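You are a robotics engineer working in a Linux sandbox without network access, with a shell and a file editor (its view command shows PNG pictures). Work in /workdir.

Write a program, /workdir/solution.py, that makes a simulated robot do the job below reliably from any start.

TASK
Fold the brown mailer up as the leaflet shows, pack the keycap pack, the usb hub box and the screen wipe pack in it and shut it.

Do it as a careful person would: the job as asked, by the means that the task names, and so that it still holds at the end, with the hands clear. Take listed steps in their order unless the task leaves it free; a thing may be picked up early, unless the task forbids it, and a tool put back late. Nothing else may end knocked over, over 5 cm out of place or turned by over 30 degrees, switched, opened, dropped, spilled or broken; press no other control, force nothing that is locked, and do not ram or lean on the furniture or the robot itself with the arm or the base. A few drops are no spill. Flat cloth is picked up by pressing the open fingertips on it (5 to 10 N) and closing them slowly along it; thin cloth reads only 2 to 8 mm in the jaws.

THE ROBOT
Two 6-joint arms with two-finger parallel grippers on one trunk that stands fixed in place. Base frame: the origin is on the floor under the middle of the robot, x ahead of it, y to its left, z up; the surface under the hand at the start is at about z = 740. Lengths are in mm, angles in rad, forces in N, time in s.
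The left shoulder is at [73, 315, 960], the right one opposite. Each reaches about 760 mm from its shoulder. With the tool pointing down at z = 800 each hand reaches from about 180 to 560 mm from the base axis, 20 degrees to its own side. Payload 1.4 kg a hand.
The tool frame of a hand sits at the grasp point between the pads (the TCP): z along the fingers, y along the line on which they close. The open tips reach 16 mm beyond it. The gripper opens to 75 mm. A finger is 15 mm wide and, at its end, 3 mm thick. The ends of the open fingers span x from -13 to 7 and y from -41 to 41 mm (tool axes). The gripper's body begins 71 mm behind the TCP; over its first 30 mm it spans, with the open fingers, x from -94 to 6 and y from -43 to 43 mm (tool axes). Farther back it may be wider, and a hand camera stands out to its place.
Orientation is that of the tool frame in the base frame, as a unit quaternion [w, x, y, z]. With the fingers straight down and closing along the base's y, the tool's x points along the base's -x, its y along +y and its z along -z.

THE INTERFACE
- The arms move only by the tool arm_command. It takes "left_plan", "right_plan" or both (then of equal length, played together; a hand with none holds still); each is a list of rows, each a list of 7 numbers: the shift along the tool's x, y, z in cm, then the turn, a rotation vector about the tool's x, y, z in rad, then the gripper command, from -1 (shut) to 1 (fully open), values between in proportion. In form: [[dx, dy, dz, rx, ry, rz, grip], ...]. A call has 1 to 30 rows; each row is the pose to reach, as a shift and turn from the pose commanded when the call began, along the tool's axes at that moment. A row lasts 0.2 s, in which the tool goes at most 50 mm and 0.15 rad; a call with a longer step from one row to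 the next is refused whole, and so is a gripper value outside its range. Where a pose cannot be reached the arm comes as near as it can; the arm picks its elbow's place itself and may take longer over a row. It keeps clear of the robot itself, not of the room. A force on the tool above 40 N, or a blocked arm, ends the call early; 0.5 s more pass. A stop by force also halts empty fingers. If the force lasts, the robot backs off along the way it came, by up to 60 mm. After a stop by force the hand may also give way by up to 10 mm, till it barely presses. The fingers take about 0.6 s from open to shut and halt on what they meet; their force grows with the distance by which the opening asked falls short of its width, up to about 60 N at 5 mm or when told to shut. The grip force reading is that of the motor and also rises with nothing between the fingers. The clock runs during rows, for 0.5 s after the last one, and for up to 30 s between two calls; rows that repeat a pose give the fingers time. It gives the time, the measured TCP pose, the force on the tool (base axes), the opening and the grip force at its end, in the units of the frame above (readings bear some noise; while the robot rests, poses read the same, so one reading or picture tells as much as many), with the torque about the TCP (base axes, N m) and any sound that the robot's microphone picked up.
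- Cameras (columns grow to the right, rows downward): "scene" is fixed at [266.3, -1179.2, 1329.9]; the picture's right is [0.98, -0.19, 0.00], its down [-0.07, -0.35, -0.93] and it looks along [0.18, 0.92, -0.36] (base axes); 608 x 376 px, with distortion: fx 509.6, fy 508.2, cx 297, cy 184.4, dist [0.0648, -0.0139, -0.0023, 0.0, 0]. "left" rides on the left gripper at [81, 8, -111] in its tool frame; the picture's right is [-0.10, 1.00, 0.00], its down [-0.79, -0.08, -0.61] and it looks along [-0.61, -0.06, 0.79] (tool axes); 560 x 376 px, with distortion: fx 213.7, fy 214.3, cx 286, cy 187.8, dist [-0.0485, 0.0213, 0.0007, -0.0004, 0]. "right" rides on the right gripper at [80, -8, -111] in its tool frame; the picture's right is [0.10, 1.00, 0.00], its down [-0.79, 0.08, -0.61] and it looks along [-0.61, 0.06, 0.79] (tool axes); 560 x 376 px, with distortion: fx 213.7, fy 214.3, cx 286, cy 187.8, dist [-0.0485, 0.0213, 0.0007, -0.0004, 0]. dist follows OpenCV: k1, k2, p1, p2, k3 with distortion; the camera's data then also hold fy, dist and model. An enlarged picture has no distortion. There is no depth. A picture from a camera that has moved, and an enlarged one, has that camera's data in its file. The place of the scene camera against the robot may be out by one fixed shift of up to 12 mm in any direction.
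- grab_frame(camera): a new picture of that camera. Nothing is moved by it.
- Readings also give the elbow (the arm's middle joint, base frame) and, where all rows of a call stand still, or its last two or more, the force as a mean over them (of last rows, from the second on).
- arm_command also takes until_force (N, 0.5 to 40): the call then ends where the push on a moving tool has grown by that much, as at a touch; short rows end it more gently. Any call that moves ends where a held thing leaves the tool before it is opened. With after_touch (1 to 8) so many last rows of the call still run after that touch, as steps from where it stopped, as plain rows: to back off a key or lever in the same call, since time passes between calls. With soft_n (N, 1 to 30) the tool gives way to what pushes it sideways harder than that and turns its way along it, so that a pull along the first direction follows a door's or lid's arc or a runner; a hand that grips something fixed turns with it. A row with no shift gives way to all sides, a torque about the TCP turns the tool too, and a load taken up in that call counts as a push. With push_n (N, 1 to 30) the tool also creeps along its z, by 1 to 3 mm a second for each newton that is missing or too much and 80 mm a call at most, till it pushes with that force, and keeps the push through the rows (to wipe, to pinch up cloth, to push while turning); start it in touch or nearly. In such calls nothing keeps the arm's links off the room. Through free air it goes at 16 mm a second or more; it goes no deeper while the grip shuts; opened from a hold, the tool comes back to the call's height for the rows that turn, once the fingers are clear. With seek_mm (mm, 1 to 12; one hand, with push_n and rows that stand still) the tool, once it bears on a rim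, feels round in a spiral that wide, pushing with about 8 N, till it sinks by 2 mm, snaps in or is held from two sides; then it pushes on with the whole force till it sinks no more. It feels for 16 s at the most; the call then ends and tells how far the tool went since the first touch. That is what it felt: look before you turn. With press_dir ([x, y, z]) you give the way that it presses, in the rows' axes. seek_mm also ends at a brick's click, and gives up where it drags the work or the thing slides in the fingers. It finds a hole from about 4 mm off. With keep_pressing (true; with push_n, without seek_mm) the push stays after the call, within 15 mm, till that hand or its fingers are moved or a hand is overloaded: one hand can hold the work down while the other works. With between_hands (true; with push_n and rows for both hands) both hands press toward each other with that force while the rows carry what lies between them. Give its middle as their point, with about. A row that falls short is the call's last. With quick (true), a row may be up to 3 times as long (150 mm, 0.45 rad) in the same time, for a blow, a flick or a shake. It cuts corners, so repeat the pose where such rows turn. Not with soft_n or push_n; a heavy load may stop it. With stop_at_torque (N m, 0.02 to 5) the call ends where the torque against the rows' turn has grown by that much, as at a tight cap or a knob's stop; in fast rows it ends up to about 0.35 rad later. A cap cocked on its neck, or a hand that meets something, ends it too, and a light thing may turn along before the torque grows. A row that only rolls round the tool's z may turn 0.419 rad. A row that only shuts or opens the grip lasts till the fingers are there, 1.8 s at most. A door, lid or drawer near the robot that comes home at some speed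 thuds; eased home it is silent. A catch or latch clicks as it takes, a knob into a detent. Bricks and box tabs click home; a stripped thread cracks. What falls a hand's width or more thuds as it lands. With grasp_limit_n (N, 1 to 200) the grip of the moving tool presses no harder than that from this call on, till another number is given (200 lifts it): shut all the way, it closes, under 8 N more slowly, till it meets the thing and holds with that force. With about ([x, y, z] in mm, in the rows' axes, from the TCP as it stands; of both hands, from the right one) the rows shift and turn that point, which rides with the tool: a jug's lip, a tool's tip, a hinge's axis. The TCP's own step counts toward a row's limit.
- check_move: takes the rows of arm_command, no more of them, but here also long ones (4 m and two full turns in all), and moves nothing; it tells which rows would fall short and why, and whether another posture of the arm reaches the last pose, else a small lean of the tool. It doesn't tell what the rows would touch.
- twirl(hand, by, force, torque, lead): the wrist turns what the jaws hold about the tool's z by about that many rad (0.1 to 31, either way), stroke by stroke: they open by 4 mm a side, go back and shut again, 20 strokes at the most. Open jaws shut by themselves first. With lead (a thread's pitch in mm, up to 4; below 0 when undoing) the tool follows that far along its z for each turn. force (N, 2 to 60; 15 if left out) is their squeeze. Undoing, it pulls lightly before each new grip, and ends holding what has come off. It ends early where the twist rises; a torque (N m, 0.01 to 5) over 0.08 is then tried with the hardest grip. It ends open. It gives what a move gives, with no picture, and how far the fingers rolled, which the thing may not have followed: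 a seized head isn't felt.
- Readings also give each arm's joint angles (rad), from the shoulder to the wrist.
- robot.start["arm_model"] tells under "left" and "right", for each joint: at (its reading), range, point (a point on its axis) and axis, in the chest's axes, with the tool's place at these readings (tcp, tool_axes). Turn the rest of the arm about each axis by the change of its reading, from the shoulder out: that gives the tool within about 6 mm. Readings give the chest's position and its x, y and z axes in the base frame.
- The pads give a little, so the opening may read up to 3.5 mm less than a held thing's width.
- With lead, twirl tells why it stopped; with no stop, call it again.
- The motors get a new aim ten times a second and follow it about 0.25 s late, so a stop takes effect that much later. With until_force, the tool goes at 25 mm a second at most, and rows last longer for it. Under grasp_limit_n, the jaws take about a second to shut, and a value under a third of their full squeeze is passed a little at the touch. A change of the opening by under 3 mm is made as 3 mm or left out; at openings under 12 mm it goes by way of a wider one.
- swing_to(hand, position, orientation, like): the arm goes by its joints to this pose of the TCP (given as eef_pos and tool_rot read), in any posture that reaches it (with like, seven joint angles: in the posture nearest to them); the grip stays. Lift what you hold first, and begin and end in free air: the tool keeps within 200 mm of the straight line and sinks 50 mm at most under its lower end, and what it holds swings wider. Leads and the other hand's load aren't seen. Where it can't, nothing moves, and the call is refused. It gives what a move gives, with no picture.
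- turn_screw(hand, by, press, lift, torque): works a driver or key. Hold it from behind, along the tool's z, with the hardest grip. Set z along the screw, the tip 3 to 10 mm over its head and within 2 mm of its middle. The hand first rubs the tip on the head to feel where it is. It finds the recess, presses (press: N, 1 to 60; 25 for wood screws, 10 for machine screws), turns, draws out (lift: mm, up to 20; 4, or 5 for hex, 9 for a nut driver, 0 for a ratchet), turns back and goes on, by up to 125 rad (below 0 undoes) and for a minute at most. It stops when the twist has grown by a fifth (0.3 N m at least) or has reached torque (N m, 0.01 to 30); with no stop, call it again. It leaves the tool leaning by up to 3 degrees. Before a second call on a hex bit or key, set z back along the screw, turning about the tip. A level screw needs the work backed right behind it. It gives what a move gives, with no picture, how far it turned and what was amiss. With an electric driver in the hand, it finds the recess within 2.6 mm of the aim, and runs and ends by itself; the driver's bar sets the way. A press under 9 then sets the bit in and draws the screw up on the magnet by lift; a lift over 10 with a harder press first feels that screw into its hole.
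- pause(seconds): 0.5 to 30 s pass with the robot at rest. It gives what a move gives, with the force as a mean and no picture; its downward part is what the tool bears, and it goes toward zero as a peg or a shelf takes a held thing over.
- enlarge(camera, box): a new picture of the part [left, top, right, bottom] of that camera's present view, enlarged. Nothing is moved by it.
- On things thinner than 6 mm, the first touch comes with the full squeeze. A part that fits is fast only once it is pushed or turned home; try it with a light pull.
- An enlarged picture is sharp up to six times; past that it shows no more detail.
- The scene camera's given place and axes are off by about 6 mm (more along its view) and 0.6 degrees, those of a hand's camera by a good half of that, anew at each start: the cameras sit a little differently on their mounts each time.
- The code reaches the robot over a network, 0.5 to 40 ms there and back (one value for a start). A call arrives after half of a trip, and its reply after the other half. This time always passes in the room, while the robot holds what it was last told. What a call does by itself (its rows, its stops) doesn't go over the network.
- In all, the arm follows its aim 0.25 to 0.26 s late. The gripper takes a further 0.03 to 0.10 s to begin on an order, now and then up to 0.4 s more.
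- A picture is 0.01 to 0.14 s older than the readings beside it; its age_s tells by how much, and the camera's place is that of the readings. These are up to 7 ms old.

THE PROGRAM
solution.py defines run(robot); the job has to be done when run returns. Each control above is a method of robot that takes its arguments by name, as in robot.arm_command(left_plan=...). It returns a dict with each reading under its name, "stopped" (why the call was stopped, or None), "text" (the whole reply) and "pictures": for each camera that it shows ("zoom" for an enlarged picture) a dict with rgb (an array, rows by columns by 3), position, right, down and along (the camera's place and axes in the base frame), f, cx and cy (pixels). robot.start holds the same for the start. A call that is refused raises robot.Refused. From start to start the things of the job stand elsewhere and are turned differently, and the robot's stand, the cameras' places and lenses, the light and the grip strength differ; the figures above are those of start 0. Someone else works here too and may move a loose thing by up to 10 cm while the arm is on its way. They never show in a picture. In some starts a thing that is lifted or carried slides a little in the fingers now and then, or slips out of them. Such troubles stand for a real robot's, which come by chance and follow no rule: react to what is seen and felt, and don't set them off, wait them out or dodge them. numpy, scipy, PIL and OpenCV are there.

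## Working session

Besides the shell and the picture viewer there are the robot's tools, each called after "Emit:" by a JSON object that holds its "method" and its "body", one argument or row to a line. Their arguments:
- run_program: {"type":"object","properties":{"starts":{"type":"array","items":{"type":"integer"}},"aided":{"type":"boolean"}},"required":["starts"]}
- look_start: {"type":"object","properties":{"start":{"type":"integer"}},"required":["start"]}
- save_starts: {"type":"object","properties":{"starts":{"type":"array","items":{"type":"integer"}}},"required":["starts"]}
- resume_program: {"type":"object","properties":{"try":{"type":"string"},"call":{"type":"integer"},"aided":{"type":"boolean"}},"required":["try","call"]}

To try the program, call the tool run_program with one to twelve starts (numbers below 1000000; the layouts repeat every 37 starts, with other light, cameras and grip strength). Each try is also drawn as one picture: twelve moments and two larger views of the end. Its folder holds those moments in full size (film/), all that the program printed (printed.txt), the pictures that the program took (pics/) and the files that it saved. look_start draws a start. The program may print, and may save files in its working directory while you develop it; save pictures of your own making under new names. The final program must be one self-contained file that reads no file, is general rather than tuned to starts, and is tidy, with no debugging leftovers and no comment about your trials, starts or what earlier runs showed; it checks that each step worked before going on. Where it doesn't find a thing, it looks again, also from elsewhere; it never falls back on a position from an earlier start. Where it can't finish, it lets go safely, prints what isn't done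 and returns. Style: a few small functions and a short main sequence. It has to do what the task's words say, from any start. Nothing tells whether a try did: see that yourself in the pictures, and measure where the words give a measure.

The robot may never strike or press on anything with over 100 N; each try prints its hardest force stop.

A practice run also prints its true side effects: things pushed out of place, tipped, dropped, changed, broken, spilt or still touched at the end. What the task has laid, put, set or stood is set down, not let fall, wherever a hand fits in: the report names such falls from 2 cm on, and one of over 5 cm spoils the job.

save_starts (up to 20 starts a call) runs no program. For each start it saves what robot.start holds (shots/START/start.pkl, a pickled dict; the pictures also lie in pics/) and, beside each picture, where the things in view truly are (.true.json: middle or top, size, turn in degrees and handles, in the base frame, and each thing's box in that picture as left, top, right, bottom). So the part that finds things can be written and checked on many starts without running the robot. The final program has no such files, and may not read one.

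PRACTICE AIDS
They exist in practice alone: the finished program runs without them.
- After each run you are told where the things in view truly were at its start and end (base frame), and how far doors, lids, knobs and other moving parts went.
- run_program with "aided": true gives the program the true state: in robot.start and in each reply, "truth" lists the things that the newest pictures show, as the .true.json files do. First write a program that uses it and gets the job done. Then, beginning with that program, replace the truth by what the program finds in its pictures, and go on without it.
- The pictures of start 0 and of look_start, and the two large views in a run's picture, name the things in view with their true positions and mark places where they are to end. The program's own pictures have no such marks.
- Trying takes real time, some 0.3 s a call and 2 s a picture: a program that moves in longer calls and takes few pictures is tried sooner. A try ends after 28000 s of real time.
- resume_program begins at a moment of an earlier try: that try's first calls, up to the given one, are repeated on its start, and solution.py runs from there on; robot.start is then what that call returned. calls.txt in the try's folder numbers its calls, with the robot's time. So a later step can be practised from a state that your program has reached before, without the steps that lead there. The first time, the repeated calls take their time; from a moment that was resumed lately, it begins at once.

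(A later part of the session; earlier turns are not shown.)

```bash
cd /workdir && cat vis0.py ctl0.py e7.py mk.sh o.sh mont.py
```

```text
from lib0 import *
def camR(p): 
    M=np.array([p['right'],p['down'],p['along']]).T
    u,_,vt=np.linalg.svd(M);return u@vt
def Kof(p): return np.array([[p['f'],0,p['cx']],[0,p.get('fy',p['f']),p['cy']],[0,0,1.]])
def proj(p,X,pos=None,R=None):
    pos=p['position'] if pos is None else pos;R=camR(p) if R is None else R
    d=(np.asarray(X,float)-pos)@R;x=d[...,0]/d[...,2];y=d[...,1]/d[...,2]
    if 'dist' in p:
        k1,k2,p1,p2,k3=p['dist'];r=x*x+y*y;g=1+k1*r+k2*r*r+k3*r**3
        x,y=x*g+2*p1*x*y+p2*(r+2*x*x),y*g+p1*(r+2*y*y)+2*p2*x*y
    return np.stack([p['cx']+p['f']*x,p['cy']+p.get('fy',p['f'])*y],-1)
from scipy.optimize import least_squares
from scipy.ndimage import map_coordinates
HALF=np.array([(-108,0),(-111.2,7.7),(-119,11.5),(-119,90),(-116.7,91),(-115.3,117),(-101.2,141.8),(-63,141.8),(-59.5,138),(-57,138),(-57.7,156.3),(-53.8,156.3),(-50.5,223.2),(-41,223.4),(-39,225.5),(-21,225.5),(-19,223.4),
 (19,223.4),(21,225.5),(39,225.5),(41,223.4),(50.5,223.2),(53.8,156.3),(57.7,156.3),(57,138),(59.5,138),(63,141.8),(101.2,141.8),(115.3,117),(116.5,91),(124.5,87.8),(127.9,99.8),(136.2,111.3),(152.2,125.1),(168.9,135.3),(203.2,135.3),(222.9,82),(229.5,82.3),(229.5,77.7),(265.7,76.6),(275,73.6),(282.2,66.6),(285.8,56.5)],float)
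def outline(H=HALF): return np.vstack([H,H[:0:-1]*[1,-1]])
def samples(step=3,H=HALF,cut=1.5):
    O=outline(H);I=[];T=[]
    for i in range(len(O)):
        l=np.linalg.norm(O[(i+1)%len(O)]-O[i])
        if l<7: continue
        for t in np.linspace(cut,l-cut,max(2,int(l/step))): I.append(i);T.append(t/l)
    return np.array(I),np.array(T)
def pts(I,T,H=HALF,z=3.):
    O=outline(H);a=O[I];b=O[(I+1)%len(O)];P=a+(b-a)*T[:,None];d=(b-a)/np.linalg.norm(b-a,axis=1)[:,None]
    return np.c_[P,np.full(len(P),z)],np.c_[d,0*T],np.c_[-d[:,1],d[:,0],0*T]
def brown(rgb):
    f=cv2.GaussianBlur(rgb.astype(np.float32),(0,0),.7);return f[...,0]-f[...,2],f.mean(2)
def edges(p,B,Y,P,D,N,pos,R,k):
    x=proj(p,P,pos,R);t=proj(p,P+D*.5,pos,R)-x;t/=np.linalg.norm(t,axis=1)[:,None];n=np.c_[-t[:,1],t[:,0]]
    n*=np.sign(((proj(p,P+N*.5,pos,R)-x)*n).sum(1))[:,None]
    s=np.arange(-k-1,k+1.01,.25);X=x[:,None]+s[None,:,None]*n[:,None]
    v=map_coordinates(B,[X[...,1],X[...,0]],order=1,mode='nearest');g=v[:,:-8]-v[:,8:];s=s[4:-4]
    j=g.argmax(1);gm=g.max(1);w=np.clip(g-.6*gm[:,None],0,None)*(abs(s[None]-s[j][:,None])<2)+1e-9;off=(w*s).sum(1)/w.sum(1)
    e=x+off[:,None]*n;h,wd=B.shape;sc=p['f']/214
    o=e+6*sc*n;i=e-3*sc*n
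    yo=map_coordinates(Y,[o[:,1],o[:,0]],order=1,mode='nearest');yi=map_coordinates(Y,[i[:,1],i[:,0]],order=1,mode='nearest')
    ok=(gm>6)&(abs(off)<k-.3)&(x[:,0]>4)&(x[:,0]<wd-5)&(x[:,1]>4)&(x[:,1]<h-5)&(yo>.8*yi)&(((P-pos)@R)[:,2]>20)
    return e,n,ok
def fitpose(p,pos,R,ks=(24,24,16,10,6,3,3),H=HALF):
    B,Y=brown(p['rgb']);I,T=samples();P,D,N=pts(I,T,H)
    for k in ks:
        k=k*max(1,p['f']/400)
        e,n,ok=edges(p,B,Y,P,D,N,pos,R,k)
        f=lambda x:np.r_[((proj(p,P[ok],pos+x[:3],rv(x[3:]/200)@R)-e[ok])*n[ok]).sum(1),x*.01*k]
        r=least_squares(f,np.zeros(6),loss='cauchy',f_scale=k/8)
        pos=pos+r.x[:3];R=rv(r.x[3:]/200)@R
    res=r.fun[:-6];good=abs(res)<1.2*max(1,p['f']/400)
    return pos,R,good.sum(),ok.sum(),res[good].std(),(I[ok],T[ok],e[ok],n[ok])
def truth_of(s):
    import json
    T={}
    for c in ['scene','left','right']:
        for t in json.load(open(f'shots/{s}/pics/000_{c}.true.json'))['things']: T[t['name']]=t
    return T
REF={'brown mailer':(0,0),'front wall':(-87.8,0),'back wall':(88.1,0),'left inner wall':(0,194.1),'left wall top':(0,160),'left outer wall':(0,125),'left front ear':(-86.7,115),'left back ear':(86.6,115),'left lid wing':(174.6,105.5)}
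for k in list(REF):
    if 'left' in k: REF[k.replace('left','right')]=(REF[k][0],-REF[k][1])
def true_frame(T):
    A=[];B=[]
    for n,t in T.items():
        k=n.replace('brown mailer ','')
        if k in REF: A.append(REF[k]);B.append(t['centre'][:2])
    A=np.array(A)@[1,1j];B=np.array(B)@[1,1j];a=np.angle(((B-B.mean())*np.conj(A-A.mean())).sum());c=B.mean()-A.mean()*np.exp(1j*a)
    return np.array([c.real,c.imag,740]),rz(a)
FINGER=np.array([(-30,1.2,-11),(-7,.3,16),(6,.2,16.9),(6,3.3,18.3),(6,8.2,-9.5),(6,25.5,-51)],float)
def finger_pts(width,F=FINGER):
    P=[];D=[];S=[]
    for sg in(1,-1):
        G=(F+[0,width/2,0])*[1,sg,1]
        for i,T in enumerate([np.linspace(.1,.8,6),np.linspace(.15,.7,5),[.4,.5,.6,.5,.5],np.linspace(.15,.85,8),np.linspace(.1,.7,10)]):
            for t in T: P.append(G[i]+(G[i+1]-G[i])*t);D.append((G[i+1]-G[i])/np.linalg.norm(G[i+1]-G[i]));S.append(sg)
    return np.array(P),np.array(D),np.array(S)
def fit_fingers(p,cp,cR,width,F=FINGER):
    Y=cv2.GaussianBlur(p['rgb'].astype(np.float32).mean(2),(0,0),.6);P,D,S=finger_pts(width,F);x=np.zeros(6);sc=p['f']/214
    for k in(10,6,3,2):
        k*=sc;pos=cp+x[:3];R=rv(x[3:])@cR
        u=proj(p,P,pos,R);t=proj(p,P+D*.2,pos,R)-u;t/=np.linalg.norm(t,axis=1)[:,None];n=np.c_[t[:,1],-t[:,0]]*S[:,None]
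        s=np.arange(-k-1,k+1.01,.25);X=u[:,None]+s[None,:,None]*n[:,None]
        v=map_coordinates(Y,[X[...,1],X[...,0]],order=1,mode='nearest');g=(v[:,8:]-v[:,:-8]);s=s[4:-4]
        j=(g/(v[:,:-8]+10)).argmax(1);gm=g[np.arange(len(j)),j];w=np.clip(g-.5*gm[:,None],0,None)*(abs(s[None]-s[j][:,None])<2.5)+1e-9
        e=u+((w*s).sum(1)/w.sum(1))[:,None]*n;ok=gm>6
        f=lambda x:np.r_[((proj(p,P[ok],cp+x[:3],rv(x[3:])@cR)-e[ok])*n[ok]).sum(1)/sc,x[:3]/3*.3,x[3:]/.007*.3]
        r=least_squares(f,x,loss='cauchy',f_scale=max(.5,k/sc/5),x_scale=[1,1,1,.003,.003,.003]);x=r.x
    return cp+x[:3],rv(x[3:])@cR,r.fun[:-6],(ok,e,n)
def grav(h,a):
    p,R,P,A=chain(h,a)
    ms=[((P[1]+P[2])/2,1.47,1),((P[2]+P[3])/2,.98,2),((P[3]+P[4])/2,.47,3),(P[4]+20*R[:,2],.4,4),(P[4]+75*R[:,2],.55,5)]
    return np.array([sum(m*9.81e-3*np.cross(x-P[j],[0,0,-1])@A[j] for x,m,k in ms if k>=j) for j in range(6)])
KP=np.array([80,80,80,7,7,7.])
TIP=np.array([0,0,16.])
def tool(z,x):
    z=np.array(z,float);z/=np.linalg.norm(z);x=np.array(x,float);x=x-z*(x@z);x/=np.linalg.norm(x);return np.c_[x,np.cross(z,x),z]
SHORT={'front wall':'F','back wall':'B','lid':'Lid','left front ear':'lfe','right front ear':'rfe','left back ear':'lbe','right back ear':'rbe','left outer wall':'lo','right outer wall':'ro','left wall top':'lt','right wall top':'rt','left inner wall':'li','right inner wall':'ri','left lid wing':'lw','right lid wing':'rw'}
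CAM={'left':([81,9.3,-111],[-.49643,-.54753,1.60171]),'right':([80.4,-8.2,-110.5],[-.53342,-.48378,1.41539])}
class Ctl(Bot):
    def __init__(s,robot):
        super().__init__(robot);s.scene=robot.start['pictures'].get('scene');s.f=open('out.txt','w')
        s.off={h:np.zeros(6) for h in SIDE};s.lean={h:np.zeros(6) for h in SIDE};s.des={h:s.a(h) for h in SIDE};s.at={}
        s.cam={}
        if robot.start.get('t',1)>0:
            import base64
            s.__dict__.update(pickle.loads(base64.b64decode(STATE)));s.log=[{'tag':''}]*s.n;return
        s.upd()
        for h in SIDE: s.cam[h]=fit_fingers(robot.start['pictures'][h],np.array(CAM[h][0]),rv(CAM[h][1]),75.1)[:2]
    def note(s,r,tag=''):
        if 'truth' in r: s.truth=r['truth']
        super().note(r,tag);s.keep();return r
    def keep(s):
        d={k:s.__dict__[k] for k in('cmd','off','lean','des','at','cam','c','M','truth')};d['n']=len(s.log)
        d['scene']={k:v for k,v in s.scene.items() if k!='rgb'};d['last']={k:v for k,v in s.last.items() if k not in('pictures','text')}
        s.log[-1]['state']=pickle.dumps(d)
    def P(s,*a): print(*a,file=s.f,flush=True)
    def upd(s):
        s.c,s.M=true_frame({t['name']:t for t in s.last['truth']}) if s.last['t']<.1 else s.frame()
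    def frame(s):
        m=[t for t in s.truth if t['name']=='brown mailer'][0]
        return np.array([*m['centre'][:2],740]),Rz(m['yaw']+90)
    def a(s,h): return to_a(h,s.last[h+'_joint angles'])
    def tip(s,h):
        p,R=fk(h,s.a(h)+s.off[h]);return s.M.T@(p+R@TIP-s.c),s.M.T@R
    def joints(s,h,p,R):
        R=s.M@R;a=ik(h,s.c+s.M@p-R@TIP,R)
        if a is None or (a-s.off[h]<LO+.03).any() or (a-s.off[h]>HI-.03).any(): raise Exception(f'reach {h} {p} {a}')
        return a-s.off[h]
    def jump(s,h,p,R):
        a=s.joints(h,np.array(p,float),R);s.swing(h,*fk(h,a));s.des[h]=a;s.at[h]=(np.array(p,float),R,s.cmd[h][2],np.zeros(3))
    def go(s,step=8,turn=.1,**kw):
        W={h:kw.pop(h) for h in SIDE if h in kw};W={h:(w if isinstance(w,list) else [w]) for h,w in W.items()};paths={h:[] for h in W}
        for i in range(len(list(W.values())[0])):
            T={}
            for h in W:
                w=list(W[h][i])+[None]*4;T[h]=[s.at[h][k] if w[k] is None else np.array(w[k],float) for k in range(3)]+[np.zeros(3) if w[3] is None else np.array(w[3],float)]
            n=int(np.ceil(max(max(1,np.linalg.norm(T[h][0]-s.at[h][0])/step,np.linalg.norm(vr(T[h][1]@s.at[h][1].T))/turn) for h in W)))
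            for h in W:
                p0,R0,w0,f0=s.at[h];p,R,w,f=T[h];d=vr(R@R0.T)
                for k in range(1,n+1):
                    a=s.joints(h,p0+(p-p0)*k/n,rv(d*k/n)@R0);s.lean[h]=np.clip(s.lean[h]+(a-s.des[h])/.003,-1,1);s.des[h]=a;g=abs(grav(h,a))
                    c=a+s.lean[h]*1e-3*(np.array([7.7,11.5,18,21,18,15])+[0,2,0,7,0,0]*g)-1e-3*np.array([0,4,1,1,0,0])+jac(h,a)[:3].T@(f0+(f-f0)*k/n)/1000/KP
                    paths[h].append((*fk(h,c),float(w0+(w-w0)*k/n)))
                s.at[h]=T[h]
        r=s.play(paths,quick=True,**kw)
        if 'reach' in r['text']: s.P([l for l in r['text'].split('\n') if 'reach' in l])
        for k in r:
            if 'sound' in k or 'hear' in k: s.P(k,r[k])
        return r
    def cal(s,h):
        p=s.grab(h,'cal');tp,tR=s.pose(h);ep,eR=fk(h,s.a(h)+s.off[h]);cp,cR=s.cam[h]
        pos,R,g,n,sd,_=fitpose(p,s.M.T@(ep+eR@cp-s.c),s.M.T@eR@cR,ks=(24,24,16,10,6,3,3) if not s.off[h].any() else (12,8,5,3,3))
        Rt=s.M@R@cR.T;pt=s.c+s.M@pos-Rt@cp;s.off[h]=ik(h,pt,Rt)-s.a(h);s.P('cal',h,g,n,'%.2f'%sd,pt-ep,(s.off[h]*1000).round());s.keep()
    def st(s,tag='',pic=None):
        T={t['name'].replace('brown mailer ',''):t for t in s.truth};m=T.get('brown mailer')
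        o=f"{tag} #{len(s.log)} "+' '.join(f"{h[0].upper()}{s.tip(h)[0].round(0)}e{(s.tip(h)[0]-s.at[h][0]).round(0)}w{s.last[h+'_width']:.0f}" for h in s.at)
        if m: o+=f" M{(s.M.T@(m['centre']-s.c)).round()}{m['yaw']+90-np.degrees(vr(s.M)[2]):.0f}/{m.get('tilt')} "
        s.P(o.replace('. ',' ').replace('.]',']').replace('  ',' ').replace('  ',' ')+' '.join(f"{SHORT.get(k,k)}={t['now']:.0f}" for k,t in sorted(T.items()) if abs(t.get('now',0))>0))
        if pic is not None: s.zoom_at(s.c+s.M@np.array(pic[:3],float),pic[3],tag)
    def ang(s,n): return ([t['now'] for t in s.truth if t['name']=='brown mailer '+n]+[None])[0]
def cs(a): return np.cos(np.radians(a))
def sn(a): return np.sin(np.radians(a))
def run(robot):
    b=Ctl(robot)
    try:
        RL=tool([0,-.6,-1],[-1,0,0])
        b.go(left=[([0,50,25],),([15,60,25],tool([0,-.5,-1],[0,1,0]),70),([15,60,4],),([15,60,4],None,None,[0,0,-10])])
        RR=lambda l:tool([0,sn(l),-cs(l)],[-1,0,0])
        b.go(right=[([0,-238,25],RR(0),0)],step=12)
        b.go(right=[([0,-231,1],),([0,-231,1],None,None,[0,0,-2]),([0,-226,1],None,None,[0,2,-2]),([0,-226,1],None,None,[0,4,-2]),([0,-226,1],None,None,[0,4,-1])],step=4);b.st('in')
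        b.go(right=([0,-225,3],None,None,[0,4,0]),step=1);b.st('  up')
        b.go(right=([0,-224,15],None,None,[0,4,0]),step=3);b.st('  up')
        b.go(right=([0,-218,35],None,None,[0,3,0]),step=3);b.st('  up')
        b.go(right=([0,-205,45],RR(15),None,[0,2,0]),step=3);b.st('  up',[0,-150,40,90])
        b.go(right=([0,-185,45],RR(30),None,[0,2,0]),step=3);b.st('  up',[0,-150,40,90])
        b.go(right=([0,-160,40],RR(35),None,[0,1,0]),step=3);b.st('  up',[0,-150,40,90])
        b.go(right=([0,-135,35],RR(40),None,[0,1,0]),step=3);b.st('  up',[0,-150,40,90])
        pt=lambda a,r:[0,-96-r*cs(a),1+r*sn(a)]
        for A in(60,90,115,135):
            b.go(right=[(pt(a,48),RR(40)) for a in np.arange(45,A+1,5)],step=5);b.st(f'push{A}',[0,-100,50,110]);b.P(b.last['right_contact_force'],b.last['right_wrist_torque'])
            b.go(right=[(pt(a,48),RR(40)) for a in np.arange(A,44,-10)]+[([0,-200,25],)],step=8);b.st('rel')
            for t in(2,20): b.note(robot.pause(seconds=t));b.st('wait')
        b.st('end',[0,-100,50,110])
    finally: b.save()
(cat lib0.py; grep -v '^from lib0' vis0.py; cat ctl0.py $1) > solution.py
if [ -n "$2" ]; then python3 -c "
import pickle,base64,glob
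print('STATE=',base64.b64encode(pickle.load(open(glob.glob('runs/*$2*/log.pkl')[0],'rb'))[$3-1]['state']))" >> solution.py; fi
cat $(ls -d runs/* | tail -1)/out.txt; python3 - "$@" <<'P'
import sys,glob,pickle,os
from mont import mont
from PIL import Image
run=sorted(glob.glob('runs/*'))[-1];L=pickle.load(open(run+'/log.pkl','rb'));fs=[];os.makedirs('/tmp/p',exist_ok=True)
for i,l in enumerate(L):
    if l.get('pics') and l['tag']!='cal':
        f=f"/tmp/p/{i+1}_{l['tag']}.png";Image.fromarray(list(l['pics'].values())[0]['rgb']).save(f);fs.append(f)
if len(sys.argv)>1: fs=eval('fs'+sys.argv[1])
print(run,len(fs))
mont(fs,'v/m.png',cols=3 if len(fs)<=9 else 4,scale=.8 if len(fs)<=9 else .7)
P
import sys,glob,numpy as np
from PIL import Image,ImageDraw
def mont(files,out,cols=3,gain=1.5,scale=1):
    ims=[]
    for f in files:
        im=Image.open(f).convert('RGB');a=np.array(im).astype(float)
        a=255*np.clip(a*gain/255,0,1)**0.8
        c=Image.new('RGB',(608,378));c.paste(Image.fromarray(a.astype('uint8')));ImageDraw.Draw(c).text((3,3),f.split('/')[-1],fill=(255,255,0))
        ims.append(np.array(c))
    while len(ims)%cols: ims.append(ims[0]*0)
    im=Image.fromarray(np.vstack([np.hstack(ims[i:i+cols]) for i in range(0,len(ims),cols)]))
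    if scale!=1: im=im.resize((int(im.width*scale),int(im.height*scale)),Image.LANCZOS)
    im.save(out)
if __name__=='__main__':
    run=sorted(glob.glob('runs/*'))[-1] if sys.argv[1]=='-' else glob.glob('runs/%03d_*'%int(sys.argv[1]))[0]
    fs=[f for f in sorted(glob.glob(run+'/pics/*.png')) if '/000_' not in f]
    sel=eval('fs'+sys.argv[2]) if len(sys.argv)>2 else fs
    print(run,len(fs),len(sel))
    mont(sel,'v/m.png',cols=int(sys.argv[3]) if len(sys.argv)>3 else 3,scale=float(sys.argv[4]) if len(sys.argv)>4 else 1)
```

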